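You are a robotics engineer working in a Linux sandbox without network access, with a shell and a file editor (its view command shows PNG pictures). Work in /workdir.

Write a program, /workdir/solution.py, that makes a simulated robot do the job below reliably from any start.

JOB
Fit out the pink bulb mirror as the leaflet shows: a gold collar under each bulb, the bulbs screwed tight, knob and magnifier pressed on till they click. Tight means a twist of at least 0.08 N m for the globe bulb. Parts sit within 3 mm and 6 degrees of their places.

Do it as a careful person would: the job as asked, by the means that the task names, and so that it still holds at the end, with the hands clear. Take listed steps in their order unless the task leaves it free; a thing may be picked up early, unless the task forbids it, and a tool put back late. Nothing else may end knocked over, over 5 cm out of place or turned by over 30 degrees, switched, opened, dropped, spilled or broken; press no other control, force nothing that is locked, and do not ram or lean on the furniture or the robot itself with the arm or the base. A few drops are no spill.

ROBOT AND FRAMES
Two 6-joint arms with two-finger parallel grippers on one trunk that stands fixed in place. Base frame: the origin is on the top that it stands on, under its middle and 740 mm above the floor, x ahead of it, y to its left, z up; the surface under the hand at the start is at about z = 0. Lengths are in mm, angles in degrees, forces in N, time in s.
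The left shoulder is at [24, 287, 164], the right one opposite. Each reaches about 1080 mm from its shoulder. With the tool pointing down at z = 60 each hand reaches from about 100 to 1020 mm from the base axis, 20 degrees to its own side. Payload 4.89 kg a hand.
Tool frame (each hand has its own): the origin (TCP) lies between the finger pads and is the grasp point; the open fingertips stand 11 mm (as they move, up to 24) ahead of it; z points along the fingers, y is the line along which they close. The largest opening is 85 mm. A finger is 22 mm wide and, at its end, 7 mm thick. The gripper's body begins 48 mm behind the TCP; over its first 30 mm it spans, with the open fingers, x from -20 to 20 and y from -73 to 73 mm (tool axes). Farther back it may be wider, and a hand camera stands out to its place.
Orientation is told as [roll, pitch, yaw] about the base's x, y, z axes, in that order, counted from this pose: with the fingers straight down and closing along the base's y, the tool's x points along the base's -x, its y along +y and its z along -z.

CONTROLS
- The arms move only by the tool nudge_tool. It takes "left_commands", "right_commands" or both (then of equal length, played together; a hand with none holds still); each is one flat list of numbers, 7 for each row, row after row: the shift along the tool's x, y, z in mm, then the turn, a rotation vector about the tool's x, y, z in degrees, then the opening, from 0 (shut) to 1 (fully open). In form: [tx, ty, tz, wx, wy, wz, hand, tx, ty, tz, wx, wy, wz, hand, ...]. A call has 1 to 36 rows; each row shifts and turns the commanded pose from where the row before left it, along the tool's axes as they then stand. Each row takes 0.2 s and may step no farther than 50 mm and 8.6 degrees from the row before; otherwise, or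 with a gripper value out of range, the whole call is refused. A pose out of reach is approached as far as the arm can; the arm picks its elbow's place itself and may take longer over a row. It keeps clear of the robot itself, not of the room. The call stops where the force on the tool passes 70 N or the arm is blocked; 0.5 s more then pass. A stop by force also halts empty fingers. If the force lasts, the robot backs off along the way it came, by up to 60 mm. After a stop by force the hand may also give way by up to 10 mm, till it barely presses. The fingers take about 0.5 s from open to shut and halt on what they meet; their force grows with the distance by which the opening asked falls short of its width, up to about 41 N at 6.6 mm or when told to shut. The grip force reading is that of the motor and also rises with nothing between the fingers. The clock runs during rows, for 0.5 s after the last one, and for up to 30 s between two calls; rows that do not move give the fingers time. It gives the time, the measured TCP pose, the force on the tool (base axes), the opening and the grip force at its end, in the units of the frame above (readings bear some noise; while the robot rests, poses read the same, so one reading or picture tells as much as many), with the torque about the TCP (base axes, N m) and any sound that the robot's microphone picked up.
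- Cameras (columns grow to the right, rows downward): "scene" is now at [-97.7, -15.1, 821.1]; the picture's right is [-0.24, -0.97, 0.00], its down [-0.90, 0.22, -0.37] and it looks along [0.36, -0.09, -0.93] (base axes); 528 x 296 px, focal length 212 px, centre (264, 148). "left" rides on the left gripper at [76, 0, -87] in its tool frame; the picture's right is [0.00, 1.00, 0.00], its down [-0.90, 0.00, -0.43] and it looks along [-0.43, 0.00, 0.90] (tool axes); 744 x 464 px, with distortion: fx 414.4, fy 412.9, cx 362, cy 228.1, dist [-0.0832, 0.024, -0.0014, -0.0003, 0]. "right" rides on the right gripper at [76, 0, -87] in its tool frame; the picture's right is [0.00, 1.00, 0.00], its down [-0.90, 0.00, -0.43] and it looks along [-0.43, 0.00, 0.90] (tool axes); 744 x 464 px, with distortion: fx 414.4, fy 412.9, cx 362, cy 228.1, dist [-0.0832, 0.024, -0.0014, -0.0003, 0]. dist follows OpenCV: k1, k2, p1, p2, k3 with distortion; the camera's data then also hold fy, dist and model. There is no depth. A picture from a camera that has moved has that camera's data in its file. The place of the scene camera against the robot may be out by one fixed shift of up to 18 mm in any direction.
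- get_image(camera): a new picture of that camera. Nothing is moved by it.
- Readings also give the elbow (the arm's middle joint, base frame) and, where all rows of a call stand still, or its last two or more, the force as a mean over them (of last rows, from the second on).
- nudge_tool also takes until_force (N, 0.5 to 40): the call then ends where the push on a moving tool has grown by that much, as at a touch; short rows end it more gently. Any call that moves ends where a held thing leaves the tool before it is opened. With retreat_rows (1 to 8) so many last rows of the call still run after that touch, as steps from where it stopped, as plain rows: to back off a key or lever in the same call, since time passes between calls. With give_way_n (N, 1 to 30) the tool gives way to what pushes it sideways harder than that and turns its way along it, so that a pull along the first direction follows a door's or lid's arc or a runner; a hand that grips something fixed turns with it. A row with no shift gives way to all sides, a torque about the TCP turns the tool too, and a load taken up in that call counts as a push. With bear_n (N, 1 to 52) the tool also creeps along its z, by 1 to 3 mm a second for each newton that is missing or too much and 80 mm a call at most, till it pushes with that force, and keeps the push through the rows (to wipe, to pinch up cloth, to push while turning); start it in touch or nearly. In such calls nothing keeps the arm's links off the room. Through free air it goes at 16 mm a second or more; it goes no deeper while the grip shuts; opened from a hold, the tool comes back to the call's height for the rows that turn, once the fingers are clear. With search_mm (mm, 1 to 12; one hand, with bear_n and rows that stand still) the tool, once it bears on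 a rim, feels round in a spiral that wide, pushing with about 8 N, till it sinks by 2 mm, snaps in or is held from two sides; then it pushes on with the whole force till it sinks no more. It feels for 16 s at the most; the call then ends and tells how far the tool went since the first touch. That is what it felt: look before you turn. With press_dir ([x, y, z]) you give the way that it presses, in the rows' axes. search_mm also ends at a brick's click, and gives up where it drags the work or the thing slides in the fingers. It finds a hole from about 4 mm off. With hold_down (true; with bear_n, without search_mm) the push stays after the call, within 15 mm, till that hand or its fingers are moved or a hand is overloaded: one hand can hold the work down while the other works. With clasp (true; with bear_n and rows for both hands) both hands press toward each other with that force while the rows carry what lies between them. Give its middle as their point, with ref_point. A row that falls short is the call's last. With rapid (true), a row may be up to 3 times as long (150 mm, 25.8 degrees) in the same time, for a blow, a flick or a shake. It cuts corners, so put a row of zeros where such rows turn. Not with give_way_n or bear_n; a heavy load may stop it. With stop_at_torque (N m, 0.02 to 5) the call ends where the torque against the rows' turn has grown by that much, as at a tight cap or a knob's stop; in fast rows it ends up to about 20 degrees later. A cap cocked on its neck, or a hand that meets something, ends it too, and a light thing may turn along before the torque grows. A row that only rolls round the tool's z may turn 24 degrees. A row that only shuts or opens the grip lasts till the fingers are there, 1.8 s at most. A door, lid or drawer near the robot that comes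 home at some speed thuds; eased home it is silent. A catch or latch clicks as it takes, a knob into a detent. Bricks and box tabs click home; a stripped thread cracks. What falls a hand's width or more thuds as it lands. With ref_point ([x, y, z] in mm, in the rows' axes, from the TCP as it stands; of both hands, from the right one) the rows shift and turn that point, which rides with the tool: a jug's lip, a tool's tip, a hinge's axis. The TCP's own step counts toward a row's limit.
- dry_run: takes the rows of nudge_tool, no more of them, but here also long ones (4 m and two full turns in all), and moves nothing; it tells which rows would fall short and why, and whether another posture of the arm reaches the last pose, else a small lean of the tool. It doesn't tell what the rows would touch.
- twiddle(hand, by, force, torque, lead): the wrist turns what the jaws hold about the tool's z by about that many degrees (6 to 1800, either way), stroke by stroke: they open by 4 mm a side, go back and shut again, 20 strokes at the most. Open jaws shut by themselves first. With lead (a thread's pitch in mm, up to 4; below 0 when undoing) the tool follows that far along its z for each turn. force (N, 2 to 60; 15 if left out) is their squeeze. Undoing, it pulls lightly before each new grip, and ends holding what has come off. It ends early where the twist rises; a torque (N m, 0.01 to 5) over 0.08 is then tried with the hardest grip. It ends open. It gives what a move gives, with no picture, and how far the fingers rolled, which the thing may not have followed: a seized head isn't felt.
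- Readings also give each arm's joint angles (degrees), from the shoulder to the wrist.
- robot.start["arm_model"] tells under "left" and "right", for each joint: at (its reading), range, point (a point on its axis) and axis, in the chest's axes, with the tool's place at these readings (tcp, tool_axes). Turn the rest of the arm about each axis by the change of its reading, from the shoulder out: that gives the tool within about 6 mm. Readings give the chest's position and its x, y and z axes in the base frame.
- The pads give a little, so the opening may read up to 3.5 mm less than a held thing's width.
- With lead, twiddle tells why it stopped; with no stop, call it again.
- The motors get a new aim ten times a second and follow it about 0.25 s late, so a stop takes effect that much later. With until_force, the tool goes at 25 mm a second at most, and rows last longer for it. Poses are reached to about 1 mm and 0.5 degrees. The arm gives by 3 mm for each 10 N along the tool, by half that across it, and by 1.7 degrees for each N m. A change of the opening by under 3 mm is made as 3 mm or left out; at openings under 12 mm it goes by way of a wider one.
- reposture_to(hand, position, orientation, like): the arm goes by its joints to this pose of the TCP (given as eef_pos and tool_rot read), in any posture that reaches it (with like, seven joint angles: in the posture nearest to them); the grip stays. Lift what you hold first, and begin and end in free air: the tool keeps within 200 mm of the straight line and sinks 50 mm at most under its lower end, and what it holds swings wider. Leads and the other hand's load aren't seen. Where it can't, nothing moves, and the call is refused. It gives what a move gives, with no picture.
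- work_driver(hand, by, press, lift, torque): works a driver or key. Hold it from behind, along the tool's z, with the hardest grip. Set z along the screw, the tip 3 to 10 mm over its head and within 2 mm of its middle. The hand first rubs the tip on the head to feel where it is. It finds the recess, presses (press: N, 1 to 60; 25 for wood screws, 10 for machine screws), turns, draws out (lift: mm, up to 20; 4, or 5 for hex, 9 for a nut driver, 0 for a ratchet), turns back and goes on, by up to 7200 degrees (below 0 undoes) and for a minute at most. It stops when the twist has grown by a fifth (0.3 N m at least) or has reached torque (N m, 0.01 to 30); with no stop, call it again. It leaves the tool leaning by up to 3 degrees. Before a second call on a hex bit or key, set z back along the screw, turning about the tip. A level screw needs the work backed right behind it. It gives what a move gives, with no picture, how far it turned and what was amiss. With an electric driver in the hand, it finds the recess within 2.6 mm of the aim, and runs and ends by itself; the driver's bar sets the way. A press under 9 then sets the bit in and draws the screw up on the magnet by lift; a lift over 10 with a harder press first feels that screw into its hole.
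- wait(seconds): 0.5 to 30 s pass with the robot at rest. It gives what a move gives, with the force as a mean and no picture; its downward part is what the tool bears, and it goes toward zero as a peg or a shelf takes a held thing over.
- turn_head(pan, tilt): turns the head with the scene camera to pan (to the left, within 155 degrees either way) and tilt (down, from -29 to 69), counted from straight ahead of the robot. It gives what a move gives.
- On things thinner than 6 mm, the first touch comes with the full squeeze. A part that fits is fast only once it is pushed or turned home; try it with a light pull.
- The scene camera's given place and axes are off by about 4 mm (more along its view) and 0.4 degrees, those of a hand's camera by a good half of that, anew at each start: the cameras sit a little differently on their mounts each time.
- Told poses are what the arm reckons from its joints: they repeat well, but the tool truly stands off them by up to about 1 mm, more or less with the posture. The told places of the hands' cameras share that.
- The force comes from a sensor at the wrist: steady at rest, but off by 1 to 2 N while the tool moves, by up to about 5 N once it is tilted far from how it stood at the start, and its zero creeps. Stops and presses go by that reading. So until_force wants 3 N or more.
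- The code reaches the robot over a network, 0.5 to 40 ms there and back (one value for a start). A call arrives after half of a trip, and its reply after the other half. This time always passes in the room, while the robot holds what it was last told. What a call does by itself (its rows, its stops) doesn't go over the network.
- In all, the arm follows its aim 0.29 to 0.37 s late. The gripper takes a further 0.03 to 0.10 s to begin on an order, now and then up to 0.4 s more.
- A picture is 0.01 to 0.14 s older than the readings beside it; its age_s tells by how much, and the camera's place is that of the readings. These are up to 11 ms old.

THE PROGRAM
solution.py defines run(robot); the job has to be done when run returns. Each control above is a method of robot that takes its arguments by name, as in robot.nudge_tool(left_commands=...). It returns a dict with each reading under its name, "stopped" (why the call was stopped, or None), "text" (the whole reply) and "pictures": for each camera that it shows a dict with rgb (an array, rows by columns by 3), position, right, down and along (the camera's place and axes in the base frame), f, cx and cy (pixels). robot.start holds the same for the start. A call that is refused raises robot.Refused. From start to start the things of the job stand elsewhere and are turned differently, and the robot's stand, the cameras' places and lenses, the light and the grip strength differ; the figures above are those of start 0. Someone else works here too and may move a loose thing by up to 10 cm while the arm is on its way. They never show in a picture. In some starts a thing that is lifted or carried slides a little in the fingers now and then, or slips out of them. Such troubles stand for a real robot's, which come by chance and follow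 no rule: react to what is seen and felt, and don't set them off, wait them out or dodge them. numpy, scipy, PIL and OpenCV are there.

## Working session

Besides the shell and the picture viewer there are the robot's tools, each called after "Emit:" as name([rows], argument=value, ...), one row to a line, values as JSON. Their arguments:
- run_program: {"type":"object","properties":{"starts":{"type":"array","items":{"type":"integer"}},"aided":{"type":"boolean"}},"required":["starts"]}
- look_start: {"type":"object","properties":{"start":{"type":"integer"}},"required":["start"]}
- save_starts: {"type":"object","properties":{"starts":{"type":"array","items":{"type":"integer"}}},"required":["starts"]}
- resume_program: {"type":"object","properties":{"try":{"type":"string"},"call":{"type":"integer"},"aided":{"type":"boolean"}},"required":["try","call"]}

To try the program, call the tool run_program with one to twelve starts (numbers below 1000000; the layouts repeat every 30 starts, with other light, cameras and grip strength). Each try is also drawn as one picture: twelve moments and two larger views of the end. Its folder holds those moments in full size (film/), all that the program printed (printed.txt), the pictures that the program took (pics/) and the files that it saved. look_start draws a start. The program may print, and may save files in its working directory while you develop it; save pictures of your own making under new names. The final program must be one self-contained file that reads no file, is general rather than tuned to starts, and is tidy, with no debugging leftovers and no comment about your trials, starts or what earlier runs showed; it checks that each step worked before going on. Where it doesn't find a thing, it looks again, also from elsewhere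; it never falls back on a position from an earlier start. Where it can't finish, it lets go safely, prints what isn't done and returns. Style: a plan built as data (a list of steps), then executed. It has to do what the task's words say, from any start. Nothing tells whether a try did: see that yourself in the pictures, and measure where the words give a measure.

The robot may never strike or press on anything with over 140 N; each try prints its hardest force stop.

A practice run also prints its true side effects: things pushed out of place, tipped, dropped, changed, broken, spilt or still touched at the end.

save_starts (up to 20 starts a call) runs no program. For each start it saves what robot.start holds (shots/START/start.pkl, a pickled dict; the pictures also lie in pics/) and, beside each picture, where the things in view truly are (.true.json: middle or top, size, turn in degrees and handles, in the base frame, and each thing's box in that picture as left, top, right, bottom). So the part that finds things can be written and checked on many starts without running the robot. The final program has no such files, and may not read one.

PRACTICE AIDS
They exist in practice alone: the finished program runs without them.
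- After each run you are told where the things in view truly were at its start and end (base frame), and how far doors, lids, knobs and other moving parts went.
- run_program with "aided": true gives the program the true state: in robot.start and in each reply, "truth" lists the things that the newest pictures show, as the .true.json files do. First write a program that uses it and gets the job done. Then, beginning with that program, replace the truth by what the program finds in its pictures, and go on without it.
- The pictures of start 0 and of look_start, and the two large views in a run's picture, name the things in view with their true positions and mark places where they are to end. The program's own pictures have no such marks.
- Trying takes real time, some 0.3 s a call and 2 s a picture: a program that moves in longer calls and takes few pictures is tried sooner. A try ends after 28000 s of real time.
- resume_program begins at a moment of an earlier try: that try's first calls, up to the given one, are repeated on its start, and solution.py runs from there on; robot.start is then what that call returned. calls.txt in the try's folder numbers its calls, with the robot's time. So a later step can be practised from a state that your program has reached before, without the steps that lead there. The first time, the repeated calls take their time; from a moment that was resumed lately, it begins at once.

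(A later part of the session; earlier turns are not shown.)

```bash
cd /workdir && wc -l src/*.py && cat build.sh
```

```text
  166 src/a_geo.py
  123 src/b_arm.py
  147 src/c_view.py
  182 src/e_shape.py
   82 src/f_kit.py
   88 src/g_find.py
  166 src/h_rig.py
  954 total
#!/bin/bash
# ./build.sh [-o out] [extra files]: concatenate src/* (+ extras) into solution.py
cd /workdir
out=solution.py
if [ "$1" = "-o" ]; then out=$2; shift 2; fi
python3 - "$out" src/*.py "$@" <<'P'
import sys
open(sys.argv[1],'w').write("\n\n\n".join(open(f).read().strip("\n") for f in sys.argv[2:])+"\n")
P
python3 -m py_compile $out && wc -l $out
```

```bash
cd /workdir && cat src/a_geo.py src/b_arm.py src/c_view.py
```

```text
"""Fit out the pink bulb mirror: collars, dimmer knob, magnifier and bulbs, in the leaflet's order.

One arm works at a time while the other is stowed. Everything is found with the hand cameras, by
fitting the parts' known shapes to the edges in the pictures. Lengths are in mm, angles in degrees.
"""
from dataclasses import dataclass
from functools import cached_property
from itertools import product
from typing import Callable

import cv2
import numpy as np
from scipy.spatial.transform import Rotation

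# ------------------------------------------------------------------------------------------------
# Poses: 4 x 4 matrices, singly or in stacks
# ------------------------------------------------------------------------------------------------

X, Y, Z = np.eye(3)
DOWN = np.diag([-1.0, 1, -1, 1])
MIRRORED = np.diag([1.0, -1, 1, 1])


def shift(offset):
    offset = np.asarray(offset, float)
    pose = np.broadcast_to(np.eye(4), offset.shape[:-1] + (4, 4)).copy()
    pose[..., :3, 3] = offset
    return pose


def turn(axis, angle=1.0):
    vector = np.asarray(angle, float)[..., None] * axis
    pose = shift(np.zeros(vector.shape))
    matrices = Rotation.from_rotvec(vector.reshape(-1, 3), degrees=True).as_matrix()
    pose[..., :3, :3] = matrices.reshape(vector.shape + (3,))
    return pose


def turn_vector(pose):
    return Rotation.from_matrix(pose[..., :3, :3]).as_rotvec(degrees=True)


def turn_onto(source, target):
    """The least turn that takes one unit vector onto another."""
    axis = np.cross(source, target)
    if length(axis) < 1e-9:
        axis = square_to(source)
    return turn(unit(axis), angle_between(source, target))


def inverse(pose):
    return np.linalg.inv(pose)


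def origin(pose):
    return pose[..., :3, 3]


def axis_of(pose):
    return pose[..., :3, 2]


def rotate(pose, vectors):
    return np.asarray(vectors, float) @ np.swapaxes(pose[..., :3, :3], -1, -2)


def place(pose, points):
    points = np.asarray(points, float)
    return rotate(pose, points) + (origin(pose)[..., None, :] if points.ndim > 1 else origin(pose))


def length(vectors):
    return np.sqrt(np.einsum("...i,...i", vectors, vectors))


def unit(vectors):
    vectors = np.asarray(vectors, float)
    return vectors / np.maximum(length(vectors), 1e-9)[..., None]


def square_to(vector):
    return unit(np.cross(vector, X if abs(vector[0]) < 0.9 else Y))


def angle_between(first, second):
    return np.degrees(np.arccos(np.clip(np.einsum("...i,...i", first, second), -1, 1)))


def wrapped(angle):
    return (angle + 180) % 360 - 180


def circle(count):
    angles = np.linspace(0, 2 * np.pi, count, endpoint=False)
    return np.stack([np.cos(angles), np.sin(angles), 0 * angles], -1)


def grid(*values):
    """Every combination of the values, as one flat array for each of them."""
    return [column.ravel().astype(float) for column in np.meshgrid(*values, indexing="ij")]


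def straight(start, goal, step):
    """Poses along the straight way from start (left out) to goal."""
    way, twist = origin(goal) - origin(start), turn_vector(inverse(start) @ goal)
    count = max(1, int(np.ceil(max(length(way) / step, length(twist) / 8))))
    shares = np.arange(1, count + 1) / count
    return shift(shares[:, None] * way) @ start @ turn(twist, shares)


# ------------------------------------------------------------------------------------------------
# Obstacles: each gives the distance of points from it, below zero inside
# ------------------------------------------------------------------------------------------------

def box(pose, low, high):
    back, middle, half = inverse(pose), np.add(high, low) / 2, np.subtract(high, low) / 2

    def distance(points):
        beyond = np.abs(place(back, points) - middle) - half
        return length(np.maximum(beyond, 0)) + np.minimum(beyond.max(-1), 0)
    return distance


def drum(pose, radius, bottom, top):
    back = inverse(pose)

    def distance(points):
        local = place(back, points)
        out = length(local[..., :2]) - radius
        over = np.abs(local[..., 2] - (top + bottom) / 2) - (top - bottom) / 2
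        return np.hypot(np.maximum(out, 0), np.maximum(over, 0)) + np.minimum(np.maximum(out, over), 0)
    return distance


def rod(start, end, radius):
    start, way = np.asarray(start, float), np.subtract(end, start)

    def distance(points):
        share = np.clip((points - start) @ way / max(way @ way, 1e-9), 0, 1)
        return length(points - start - share[..., None] * way) - radius
    return distance


def table(points):
    return points[..., 2]


def beads(start, end, radius, spacing=None):
    """A row of spheres (x, y, z, radius) from start to end."""
    count = int(np.ceil(length(np.subtract(end, start)) / (spacing or radius))) + 1
    return np.c_[np.linspace(start, end, count), np.full(count, radius)]


def moved(pose, spheres):
    centres = place(pose, spheres[:, :3])
    return np.concatenate([centres, np.broadcast_to(spheres[:, 3:], centres.shape[:-1] + (1,))], -1)


def clearance(spheres, obstacles):
    """The least gap between each set of spheres and the obstacles."""
    gaps = np.full(spheres.shape[:-2], np.inf)
    for distance in obstacles:
        gaps = np.minimum(gaps, (distance(spheres[..., :3]) - spheres[..., 3]).min(-1))
    return gaps


# ------------------------------------------------------------------------------------------------
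# The robot's body. The left arm is the mirror image of the right one.
# ------------------------------------------------------------------------------------------------

SHOULDER = np.array([60, -420, 163.9])
UPPER_ARM, FOREARM, WRIST_ASIDE, WRIST_AHEAD, TOOL_REACH = 425, 392, 134, 100, 242
JOINT_LOW = np.array([-166, -90, 8, -60, 20, -171])
JOINT_HIGH = np.array([166, 105, 161, 265, 160, 171])
STOWED = np.array([-160, -10, 90, 80, 90, 0.0])
READY = np.array([15, -22, 108, 86, 90, 0.0])
FULL_OPENING = 85.0
CAMERA = np.array([76, 0, -87.0])
CAMERA_LEAN = 25.3
CAMERA_SIGHT = rotate(turn(Y, -CAMERA_LEAN), Z)
LINK_MARGIN = 8
OTHER = {"left": "right", "right": "left"}

LINKS = [
    beads((0, 0, -150), (0, 0, 20), 64),
    np.r_[beads((0, 38, 0), (0, 158, 0), 60), beads((0, 138, 50), (0, 138, 400), 52)],
    np.r_[beads((0, 27, 0), (0, 147, 0), 56), beads((0, 7, 50), (0, 7, 390), 40)],
    np.r_[beads((0, -13, 0), (0, 127, 0), 41), beads((-20, 134, 0), (80, 134, 0), 41)],
    beads((0, 0, 20), (0, 0, -110), 41),
]
GRIPPER_BODY = np.array([(0, 0, -128, 40), (0, 0, -104, 40), (0, 0, -84, 30), (-44, 0, -103, 28),
                         (82, 0, -98, 22), (55, 0, -108, 13), (0, 48, -70, 27), (0, -48, -70, 27)], float)
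HEAD_POLE = [drum(np.eye(4), 48, 0, 88), box(np.eye(4), (-115, -24, 80), (80, 24, 110)),
             rod((-10, 0, 100), (-150, 0, 760), 24), rod((-150, 0, 840), (-90, 0, 840), 90)]


def upright(yaw, pitch=0.0):
    """The tool pointing down, pitched and then turned about the vertical."""
    return turn(Z, yaw) @ turn(Y, pitch) @ DOWN


def fingertip(opening):
    """How far the fingertips stand ahead of the TCP: they advance as they shut."""
    return np.sqrt(57.15 ** 2 - (opening / 2 - 4.9) ** 2) - 32.4


def finger(opening):
    """Spheres over the surface of the finger on the tool's +y side."""
    side, tip = opening / 2, fingertip(opening)
    rows = [beads((x, side + y, tip), (x, side + y, tip - 36), 0, 6) for x in (-11, 0, 11) for y in (0, 7.5)]
    for x in (-7, 7):
        rows += [beads((x, side + 10, tip - 7), (x, side + 17, tip - 36), 0, 6),
                 beads((x, side + 10, tip - 42), (x, side + 25, tip - 51), 8),
                 beads((x, side + 26, tip - 59), (x, 61, -84), 8)]
    return np.concatenate(rows)


def gripper(opening):
    """Spheres that make up the gripper, in the tool's frame."""
    one = finger(opening)
    return np.r_[one, one * (1, -1, 1, 1), GRIPPER_BODY + (0, 0, 0, 3)]


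def as_right(hand, pose):
    return pose if hand == "right" else MIRRORED @ pose @ MIRRORED


def chain(joints):
    """The poses of the right arm's links, and last of its tool."""
    q = np.moveaxis(np.asarray(joints, float), -1, 0)
    poses = [shift(SHOULDER) @ turn(Z, q[0])]
    for step in (turn(Y, q[1]), shift(UPPER_ARM * Z) @ turn(Y, q[2]), shift(FOREARM * Z) @ turn(Y, -q[3]),
                 shift((WRIST_AHEAD, WRIST_ASIDE, 0)) @ turn(X, 90 - q[4]),
                 shift(-TOOL_REACH * Z) @ DOWN @ turn(Z, q[5])):
        poses.append(poses[-1] @ step)
    return poses


def tool_at(hand, joints):
    return as_right(hand, chain(joints)[-1])


def joints_for(hand, tools):
    """Joint angles for a stack of tool poses, elbow up; NaN where a pose is out of reach."""
    tools = as_right(hand, tools)
    along = axis_of(tools)
    wrist = origin(tools) - TOOL_REACH * along - SHOULDER
    radius = length(wrist[:, :2])
    with np.errstate(invalid="ignore", divide="ignore"):
        pan = np.arctan2(wrist[:, 1], wrist[:, 0]) - np.arcsin(WRIST_ASIDE / radius)
        ahead = np.stack([np.cos(pan), np.sin(pan), 0 * pan], -1)
        aside = np.cross(Z, ahead)
        link = unit(np.cross(along, aside))
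        inner = wrist - WRIST_AHEAD * link
        out, up = (inner * ahead).sum(1), inner[:, 2]
        elbow = np.arccos((out ** 2 + up ** 2 - UPPER_ARM ** 2 - FOREARM ** 2) / (2 * UPPER_ARM * FOREARM))
        lift = np.arctan2(out, up) - np.arctan2(FOREARM * np.sin(elbow), UPPER_ARM + FOREARM * np.cos(elbow))
        dip = np.arctan2(-link[:, 2], (link * ahead).sum(1))
        swing = np.arccos((along * aside).sum(1))
        roll = np.arctan2((link * tools[:, :3, 1]).sum(1), -(link * tools[:, :3, 0]).sum(1))
        joints = np.degrees(np.stack([pan, lift, elbow, lift + elbow - dip, swing, roll], -1))
        reached = (joints >= JOINT_LOW).all(1) & (joints <= JOINT_HIGH).all(1) & (radius > WRIST_ASIDE + 25)
    joints[~reached] = np.nan
    return joints


def link_spheres(hand, joints):
    spheres = np.concatenate([moved(pose, link) for pose, link in zip(chain(joints), LINKS)], -2)
    return spheres if hand == "right" else spheres * (1, -1, 1, 1)


def self_clearance(joints):
    """The gap between the outer end of an arm and its own inner links."""
    poses = chain(joints)
    links = [moved(pose, link) for pose, link in zip(poses, LINKS)]
    body = moved(poses[-1], np.r_[GRIPPER_BODY, [(0, 35, -10, 30), (0, -35, -10, 30)]])
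    gaps = []
    for outer, inner in ((links[3:] + [body], links[:2]), ([links[4], body], links[2:3])):
        first, second = np.concatenate(outer, -2)[:, :, None], np.concatenate(inner, -2)[:, None]
        gaps.append((length(first[..., :3] - second[..., :3]) - first[..., 3] - second[..., 3]).min((1, 2)))
    return np.minimum(*gaps)


def fixed_obstacles(hand):
    """What the working arm always has around it: table, head pole and the other arm's base."""
    base = shift(SHOULDER * (1, 1 if hand == "left" else -1, 0))
    return [table, drum(base, 76, 0, 25), drum(base, 64, 0, 245)] + HEAD_POLE


# ------------------------------------------------------------------------------------------------
# Pictures
# ------------------------------------------------------------------------------------------------

FAINT_EDGE = 4.0
EDGE_BINS = 8
SIGHT_STEPS = np.cumsum(np.linspace(0.7, 12, 40))
CHART_HEIGHT, CHART_STEP = 15.0, 1.25
CHART_LOW, CHART_HIGH = np.array([-120, -640]), np.array([760, 640])


def sample(image, pixels):
    """The image's values at pixels (column, row) of any shape; zero outside."""
    flat = pixels.reshape(-1, 2).astype(np.float32)
    padded = np.r_[flat, np.zeros((64 - len(flat) % 64, 2), np.float32)].reshape(-1, 64, 2)
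    values = cv2.remap(image, padded, None, cv2.INTER_LINEAR).reshape((-1,) + image.shape[2:])
    return values[:len(flat)].reshape(pixels.shape[:-1] + image.shape[2:])


def slopes(image):
    return cv2.Sobel(image, -1, 1, 0, scale=1 / 8), cv2.Sobel(image, -1, 0, 1, scale=1 / 8)


def edge_field(image):
    """For each pixel, a complex number: twice the edge's normal angle, and its clearness from 0 to 1."""
    across, down = slopes(image)
    field = (across ** 2 - down ** 2).sum(-1) + 2j * (across * down).sum(-1)
    return field / (np.abs(field) + FAINT_EDGE ** 2)


class View:
    """One picture of a hand camera, with the tool's pose and opening at that moment."""

    def __init__(self, picture, tool, opening, mount):
        self.tool = tool
        self.rgb = cv2.GaussianBlur(picture["rgb"].astype(np.float32), (0, 0), 0.7)
        self.slopes = slopes(self.rgb)
        self.focus = np.array([picture["f"], picture["fy"]])
        self.centre = np.array([picture["cx"], picture["cy"]])
        self.distortion = np.asarray(picture["dist"], float)
        self.told = shift(picture["position"])
        self.told[:3, :3] = Rotation.from_matrix(np.c_[picture["right"], picture["down"], picture["along"]]).as_matrix()
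        self.remount(mount)
        self.clear = self.beside_fingers(opening)

    def remount(self, mount):
        """Allow for how the camera truly sits against its told place."""
        self.camera = self.told @ mount
        self.eye = origin(self.camera)

    def project(self, points):
        local = (points - self.eye) @ self.camera[:3, :3]
        depth = np.maximum(local[..., 2], 1)
        x, y = np.clip(local[..., 0] / depth, -1.5, 1.5), np.clip(local[..., 1] / depth, -1.5, 1.5)
        k1, k2, p1, p2, k3 = self.distortion
        square = x * x + y * y
        swell = 1 + square * (k1 + square * (k2 + square * k3)) + 2 * (p1 * y + p2 * x)
        return np.stack([x * swell + p2 * square, y * swell + p1 * square], -1) * self.focus + self.centre

    def beside_fingers(self, opening):
        """A mask of the pixels that the fingers don't cover."""
        mask = np.zeros(self.rgb.shape[:2], np.uint8)
        mask[3:-3, 3:-3] = 1
        one = finger(opening)
        bulge = np.r_[np.eye(3), -np.eye(3)]
        for spheres in (one, one * (1, -1, 1, 1)):
            for group in (spheres[spheres[:, 2] > fingertip(opening) - 44], spheres[spheres[:, 3] > 0]):
                points = group[:, None, :3] + (group[:, None, 3:] + 2.5) * bulge
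                pixels = self.project(place(self.tool, points.reshape(-1, 3)))
                cv2.fillConvexPoly(mask, cv2.convexHull(pixels.round().astype(np.int32)), 0)
        return mask

    def covers(self, point, margin=0):
        pixel = self.project(point)
        return bool((pixel > -margin).all() and (pixel < np.array(self.clear.shape[::-1]) + margin).all())

    def shows(self, points, blockers=()):
        """Which points are in the picture with no finger or blocker in front of them."""
        shown = sample(self.clear, self.project(points)) > 0
        if len(blockers) and shown.any():
            middle = points[shown].mean(0)
            sight = middle + SIGHT_STEPS[:, None] * unit(self.eye - middle)
            width = length(points[shown] - middle).max() + 5
            rays = points[shown, None] + SIGHT_STEPS[:, None] * unit(self.eye - points[shown])[:, None]
            gaps = [distance(rays).min(-1) for distance in blockers if distance(sight).min() < width]
            shown[shown] = np.min(gaps + [np.zeros(len(rays))], 0) > -0.3
        return shown

    def colours(self, points, blockers=()):
        return sample(self.rgb, self.project(points[self.shows(points, blockers)]))

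    def normals(self, points, tangents):
        """Where points of an outline are in the picture, and the directions across it there."""
        pixels = self.project(points)
        along = unit(self.project(points + 0.3 * tangents) - pixels)
        return pixels, np.stack([along[..., 1], -along[..., 0]], -1)

    def strength(self, pixels, normals):
        """How steeply the colour changes along the normals, less its change at right angles to them."""
        across, down = (sample(slope, pixels) for slope in self.slopes)
        x, y = normals[..., :1], normals[..., 1:]
        return np.maximum(length(across * x + down * y) - 0.7 * length(across * y - down * x), 0)

    def nearest_edges(self, pixels, normals, reach):
        """For each pixel, how far along its normal the likeliest edge is, and how clear that is."""
        offsets = np.arange(-reach - 1, reach + 1.01, 0.5)
        strength = self.strength(pixels[:, None] + offsets[:, None] * normals[:, None], normals[:, None])
        before, at, after = strength[:, :-2], strength[:, 1:-1], strength[:, 2:]
        clearness = np.where((at > before) & (at >= after), at ** 2 / (at ** 2 + FAINT_EDGE ** 2), 0)
        merit = clearness * at ** 0.3 * np.exp(-0.7 * (offsets[1:-1] / reach) ** 2)
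        best = np.arange(len(pixels)), merit.argmax(1)
        between = 0.25 * (after - before)[best] / np.maximum((2 * at - before - after)[best], 1e-6)
        return offsets[1:-1][best[1]] + np.clip(between, -0.25, 0.25), clearness[best]

    def edge_maps(self, spread):
        """For each direction, how much likelier than chance an edge is within so many pixels."""
        field = edge_field(self.rgb)
        maps = []
        for angle in np.arange(EDGE_BINS) * 2 * np.pi / EDGE_BINS:
            agreeing = np.clip(3 * (field * np.exp(-1j * angle)).real - 2, 0, 1).astype(np.float32)
            disc = cv2.getStructuringElement(cv2.MORPH_ELLIPSE, (2 * spread + 1,) * 2)
            maps.append((cv2.dilate(cv2.blur(agreeing, (2, 2)), disc) - 0.4) * self.clear)
        return np.array(maps, np.float32)

    @cached_property
    def chart(self):
        """The edges of the picture as seen from straight above: the lowest corner, and the edge field."""
        reach = 1.15 * (self.eye[2] - CHART_HEIGHT)
        low, high = np.maximum(self.eye[:2] - reach, CHART_LOW), np.minimum(self.eye[:2] + reach, CHART_HIGH)
        y, x = np.meshgrid(*(np.arange(low[i], high[i], CHART_STEP) for i in (1, 0)), indexing="ij")
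        pixels = self.project(np.stack([x, y, np.full(x.shape, CHART_HEIGHT)], -1))
        clear = cv2.erode(sample(self.clear, pixels), np.ones((3, 3), np.uint8))
        return low, edge_field(sample(self.rgb, pixels)) * clear

    def circles(self, radius, height, least):
        """The centres of level circles of this radius at this height that show at least so clearly."""
        low, field = self.chart
        scale = (self.eye[2] - CHART_HEIGHT) / max(self.eye[2] - height, 60)
        size = radius * scale / CHART_STEP
        y, x = np.mgrid[-int(size) - 3:int(size) + 4, -int(size) - 3:int(size) + 4]
        ring = np.exp(-0.5 * (np.hypot(x, y) - size) ** 2 + 2j * np.arctan2(y, x))
        ring /= np.abs(ring).sum()
        votes = cv2.filter2D(np.float32(field.real), -1, ring.real) + cv2.filter2D(np.float32(field.imag), -1, ring.imag)
        rows, columns = np.nonzero((votes >= least) & (votes == cv2.dilate(votes, np.ones((15, 15), np.uint8))))
        charted = np.c_[low + np.c_[columns, rows] * CHART_STEP, np.full(len(rows), CHART_HEIGHT)]
        return (self.eye + (charted - self.eye) / scale)[np.argsort(-votes[rows, columns])]
```

```bash
cd /workdir && cat src/e_shape.py src/f_kit.py
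```

```text
# ------------------------------------------------------------------------------------------------
# Shapes, and fitting them to pictures. An outline is a pair: points, and the tangents there.
# ------------------------------------------------------------------------------------------------

EDGE_SCATTER, VIEW_SLACK = 1.5, 0.5


def joined(outlines):
    return tuple(np.concatenate(column) for column in zip(*outlines))


def carried(pose, outline):
    return place(pose, outline[0]), rotate(pose, outline[1])


def hoop(radius, height, spacing=2.5):
    ring = circle(max(8, int(2 * np.pi * radius / spacing)))
    return radius * ring + height * Z, np.cross(Z, ring)


def line(start, end, spacing):
    way = np.subtract(end, start, dtype=float)
    count = max(1, int(round(length(way) / spacing)))
    return start + (np.arange(count)[:, None] + 0.5) / count * way, np.tile(unit(way), (count, 1))


def oblong(low, high, height, spacing):
    corners = np.array([(low[0], low[1], height), (high[0], low[1], height),
                        (high[0], high[1], height), (low[0], high[1], height)], float)
    return joined(line(start, end, spacing) for start, end in zip(corners, np.roll(corners, -1, 0)))


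class Turned:
    """A solid of revolution about z: a closed profile of (radius, height), with a ball at the origin if given."""
    GRAIN, MARGIN = 0.25, 8

    def __init__(self, profile, rims, flanks, ball=0.0):
        self.profile, self.ball = np.array(profile, float), ball
        self.rims = joined(hoop(*self.profile[index]) for index in rims)
        self.flanks = [self.profile[index:index + 2] for index in flanks]
        self.high = np.maximum(self.profile.max(0), ball) + self.MARGIN
        self.low = np.array([-self.high[0], min(self.profile[:, 1].min(), -ball) - self.MARGIN])
        inside = np.zeros(self.cells(self.high)[::-1] + 1, np.uint8)
        for side in (1, -1):
            cv2.fillPoly(inside, [self.cells(self.profile * (side, 1))], 1)
        if ball:
            cv2.circle(inside, self.cells(np.zeros(2)), int(ball / self.GRAIN), 1, -1)
        gaps = [cv2.distanceTransform(mask, cv2.DIST_L2, cv2.DIST_MASK_PRECISE) for mask in (1 - inside, inside)]
        self.gaps = (gaps[0] - np.maximum(gaps[1] - 1, 0)) * self.GRAIN

    def cells(self, points):
        return ((points - self.low) / self.GRAIN).round().astype(np.int32)

    def solid(self, pose):
        back = inverse(pose)

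        def distance(points):
            local = place(back, points)
            flat = np.stack([length(local[..., :2]), local[..., 2]], -1)
            near = np.clip(flat, self.low, self.high)
            cells = self.cells(near)
            return self.gaps[cells[..., 1], cells[..., 0]] + length(flat - near)
        return distance

    def outline(self, eye):
        """The rims, and the contours that the flanks and the ball have from this eye."""
        outlines = [self.rims]
        out, aside = unit(eye * (1, 1, 0)), unit(np.cross(Z, eye))
        for (r0, z0), (r1, z1) in self.flanks:
            cosine = (r0 + (r1 - r0) / (z1 - z0) * (eye[2] - z0)) / max(length(eye[:2]), 1e-6)
            for sine in np.sqrt(1 - cosine ** 2) * np.array([1, -1]) if abs(cosine) < 0.98 else ():
                spoke = cosine * out + sine * aside
                outlines.append(line(r0 * spoke + z0 * Z, r1 * spoke + z1 * Z, 1.5))
        if self.ball:
            share = self.ball / length(eye)
            outlines.append(carried(turn_onto(Z, unit(eye)), hoop(self.ball * np.sqrt(1 - share ** 2), self.ball * share)))
        return joined(outlines)

    def seen(self, pose, view, blockers=()):
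        """The part of the outline that shows in a view, in the shape's own frame."""
        points, tangents = self.outline(place(inverse(pose), view.eye))
        shown = view.shows(place(pose, points), [self.solid(pose), *blockers])
        return points[shown], tangents[shown]


class Assembly:
    """A thing of blocks with turned pieces on them; its sketch is a sparse outline to search for."""

    def __init__(self, edges, blocks, pieces=(), sketch=None):
        self.edges, self.blocks, self.pieces, self.sketch = edges, blocks, pieces, sketch

    def solids(self, pose):
        return ([box(pose @ where, low, high) for where, low, high in self.blocks]
                + [piece.solid(pose @ where) for where, piece in self.pieces])

    def seen(self, pose, view, blockers=()):
        shown = view.shows(place(pose, self.edges[0]), [*self.solids(pose), *blockers])
        outlines = [(self.edges[0][shown], self.edges[1][shown])]
        return joined(outlines + [carried(where, piece.seen(pose @ where, view, blockers)) for where, piece in self.pieces])


@dataclass
class Fit:
    """A fitted pose, with the share and the number of the outline's points that lie on edges."""
    pose: np.ndarray
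    support: float
    points: float


def nudged(pose, change, axes=np.eye(4)):
    """The pose shifted along, and turned about, axes through its own origin."""
    return (shift(origin(pose) + rotate(axes, change[:3])) @ turn(rotate(axes, change[3:]))
            @ shift(-origin(pose)) @ pose)


def fit(shape, pose, views, slack, reaches=(5, 3, 2, 1.5), blockers=(), axes=np.eye(4), mount_slack=None):
    """Move a shape till its outline lies on the views' edges.

    slack tells by how much the pose may be off, along and about the axes. With mount_slack, the
    camera's place on its mount is fitted too. Each picture as a whole may be off by a pixel or so.
    """
    slack = np.r_[slack, np.zeros(6) if mount_slack is None else mount_slack, np.full(2 * len(views), VIEW_SLACK)]
    steps = np.eye(len(slack))[slack > 0]
    stiffness = np.diag((EDGE_SCATTER / slack[slack > 0]) ** 2)
    mounts = [inverse(view.told) @ view.camera for view in views]

    def posed(change):
        if mount_slack is not None:
            for view, mount in zip(views, mounts):
                view.remount(mount @ nudged(np.eye(4), change[6:12]))
        return nudged(pose, change[:6], axes)

    def pixels_of(outlines, change):
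        now = posed(change)
        return [view.project(place(now, outline[0])) + slip
                for view, outline, slip in zip(views, outlines, change[12:].reshape(-1, 2))]

    change = np.zeros(len(slack))
    for reach in reaches:
        now = posed(change)
        outlines = [shape.seen(now, view, blockers) for view in views]
        pixels = pixels_of(outlines, change)
        normals = [view.normals(*carried(now, outline))[1] for view, outline in zip(views, outlines)]
        offsets, clearness = joined(view.nearest_edges(*pair, reach) for view, *pair in zip(views, pixels, normals))
        if len(offsets) < 20:
            return Fit(now, 0.0, 0.0)
        pixels, normals = np.concatenate(pixels), np.concatenate(normals)
        rates = np.array([((np.concatenate(pixels_of(outlines, change + 0.01 * step)) - pixels) * normals).sum(1) / 0.01
                          for step in steps]).T
        misses = offsets
        for _ in range(4):
            weighted = rates.T * clearness / (1 + (misses / (0.4 * reach)) ** 2) ** 2
            amounts = np.linalg.solve(weighted @ rates + stiffness, weighted @ offsets - stiffness @ steps @ change)
            misses = offsets - rates @ amounts
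        change += amounts @ steps
    matched = clearness * (np.abs(misses) < 1)
    return Fit(posed(change), matched.mean(), matched.sum())


def rank(outline, poses, views, spread):
    """For each pose, how well the outline meets edges in the views, give or take so many pixels."""
    scores = np.zeros(len(poses))
    for view in views:
        maps = view.edge_maps(spread)
        for chunk in np.array_split(np.arange(len(poses)), len(poses) // 2000 + 1):
            pixels, normals = view.normals(*carried(poses[chunk], outline))
            bins = np.round(np.arctan2(normals[..., 1], normals[..., 0]) * EDGE_BINS / np.pi).astype(int) % EDGE_BINS
            cells = np.clip(pixels.round().astype(int), 0, np.array(maps.shape[:0:-1]) - 1)
            scores[chunk] += maps[bins, cells[..., 1], cells[..., 0]].sum(1)
    return scores


def hunt(shape, guess, views, spans, blockers=()):
    """Search the table for a big thing, so far (along x, along y, turned) from the guess."""
    poses = guess[None]
    for step in (9, 3):
        x, y, yaw = grid(*(np.arange(-span, span + 1e-3, size) for span, size in zip(spans, (step, step, 0.4 * step))))
        poses = (shift(np.c_[x, y, 0 * x])[:, None] @ poses @ turn(Z, yaw)[:, None]).reshape(-1, 4, 4)
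        scores = rank(shape.sketch, poses, views, spread=step // 2 + 1)
        poses, spans = poses[np.argsort(-scores)[:40]], (6, 6, 2.4)
    return fit(shape, poses[0], views, (5, 5, 0, 0, 0, 3), blockers=blockers)

# ------------------------------------------------------------------------------------------------
# The kit's measures
# ------------------------------------------------------------------------------------------------

FRAME_TOP, SOCKET_TOP, RACK_TOP = 28.0, 52.0, 30.0
SOCKETS = [shift((u, v, 0)) for u, v in ((0, 102), (118, 60), (-118, 60), (118, -45), (-118, -45))]
SHAFT, STUD = shift((62, -104, 0)), shift((-55, -102, 0))
GLOBE, BULB_TIP = 22.5, 55.5
RACK_HOLES = [shift((57.8 * place_in_row, 0, 0)) for place_in_row in range(-2, 3)]
LEAFLET_LEAN = turn(Y, 28.6)

SOCKET_SHAPE = Turned([(13, 28), (13, 50.3), (11.6, 52), (8.8, 52), (7.3, 50.3), (7.3, 28)], (0, 1, 4), (0,))
SHAFT_SHAPE = Turned([(7, 28), (7, 31), (3, 31), (3, 42.8), (2, 44), (0, 44), (0, 28)], (1,), (2,))
STUD_SHAPE = Turned([(9, 28), (9, 31), (5, 31), (5, 37.8), (4, 39), (0, 39), (0, 28)], (1,), (2,))
GLASS_EDGE = oblong((-83.3, -65.3), (83.3, 68.9), 29.5, 4)
FRAME = Assembly(
    GLASS_EDGE, [(np.eye(4), (-150, -135, 0), (150, 135, FRAME_TOP))],
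    [(where, SOCKET_SHAPE) for where in SOCKETS] + [(SHAFT, SHAFT_SHAPE), (STUD, STUD_SHAPE)],
    sketch=joined([oblong((-149, -134), (149, 134), FRAME_TOP, 35), oblong((-83.3, -65.3), (83.3, 68.9), 29.5, 30)]
                  + [carried(where, hoop(7.3, 50.3, 6)) for where in SOCKETS]))
RACK = Assembly(
    joined([oblong((-142, -28), (142, 28), RACK_TOP, 5)] + [carried(hole, hoop(7.6, RACK_TOP)) for hole in RACK_HOLES]),
    [(np.eye(4), (-142, -28, 0), (142, 28, RACK_TOP))],
    sketch=joined([oblong((-142, -28), (142, 28), RACK_TOP, 25)]
                  + [carried(hole, hoop(7.6, RACK_TOP, 6)) for hole in RACK_HOLES]))
LEAFLET = Assembly(
    carried(LEAFLET_LEAN @ turn(Y, -90), oblong((0, -210), (302, 210), 0, 8)),
    [(LEAFLET_LEAN, (0, -210, 0), (5, 210, 302)), (np.eye(4), (0, -210, 0), (193, 210, 3))],
    sketch=carried(LEAFLET_LEAN @ turn(Y, -90), oblong((0, -210), (302, 210), 0, 22)))


def is_gold(colours):
    return np.percentile(colours[:, 1] / (colours[:, 2] + 5), 75) > 1.15


def is_slate(colours):
    red, _, blue = np.median(colours, 0)
    return red < 1.05 * blue and red < 200 and colours.sum(1).std() < 0.16 * colours.sum(1).mean()


def is_white(colours):
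    middle = np.median(colours, 0)
    return middle.mean() > 135 and middle.max() < 1.4 * middle.min() and colours.mean(1).std() < 55


@dataclass(frozen=True, eq=False)
class Kind:
    """A kind of loose part. rim is its plainest circle (radius, height); skin, points that show its colour."""
    name: str
    count: int
    shape: Turned
    rim: tuple
    skin: np.ndarray
    has_colour: Callable


COLLAR = Kind("collar", 5, Turned([(13.6, 0), (22, 0), (22, 9.6), (18, 14), (13.6, 14)], (1, 2, 3, 4), (1,)),
              (22, 8), np.r_[hoop(15.8, 14)[0], hoop(20, 11.9)[0]], is_gold)
KNOB = Kind("knob", 1, Turned([(0, 0), (14, 0), (14, 17.3), (12.7, 19.4), (0, 19.4)], (1, 2, 3), (1,)),
            (13.7, 17), np.r_[hoop(4, 19.4)[0], hoop(9, 19.4)[0]], is_slate)
MAGNIFIER = Kind("magnifier", 1, Turned([(0, 0), (26, 0), (26, 12.7), (25, 14), (23, 14), (0, 14)], (1, 2, 4), (1,)),
                 (25.5, 12), hoop(24.3, 14)[0], is_white)
BULB = Kind("bulb", 5, Turned([(0, -BULB_TIP), (2.5, -BULB_TIP), (6.9, -51), (6.9, -33), (9.5, -33), (10.7, -26.5),
                               (17.6, -14), (0, 0)], (4,), (1, 2, 4, 5), GLOBE),
            (GLOBE, 0), np.r_[hoop(8, 21.2)[0], hoop(15, 17)[0]], is_white)
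KINDS = (COLLAR, KNOB, MAGNIFIER, BULB)


@dataclass(eq=False)
class Part:
    """A part at a pose, and how well the pictures bear that out."""
    kind: Kind
    pose: np.ndarray
    support: float = 1.0

    @property
    def middle(self):
        return place(self.pose, self.kind.rim[1] * Z)

    @property
    def solid(self):
        return self.kind.shape.solid(self.pose)
```

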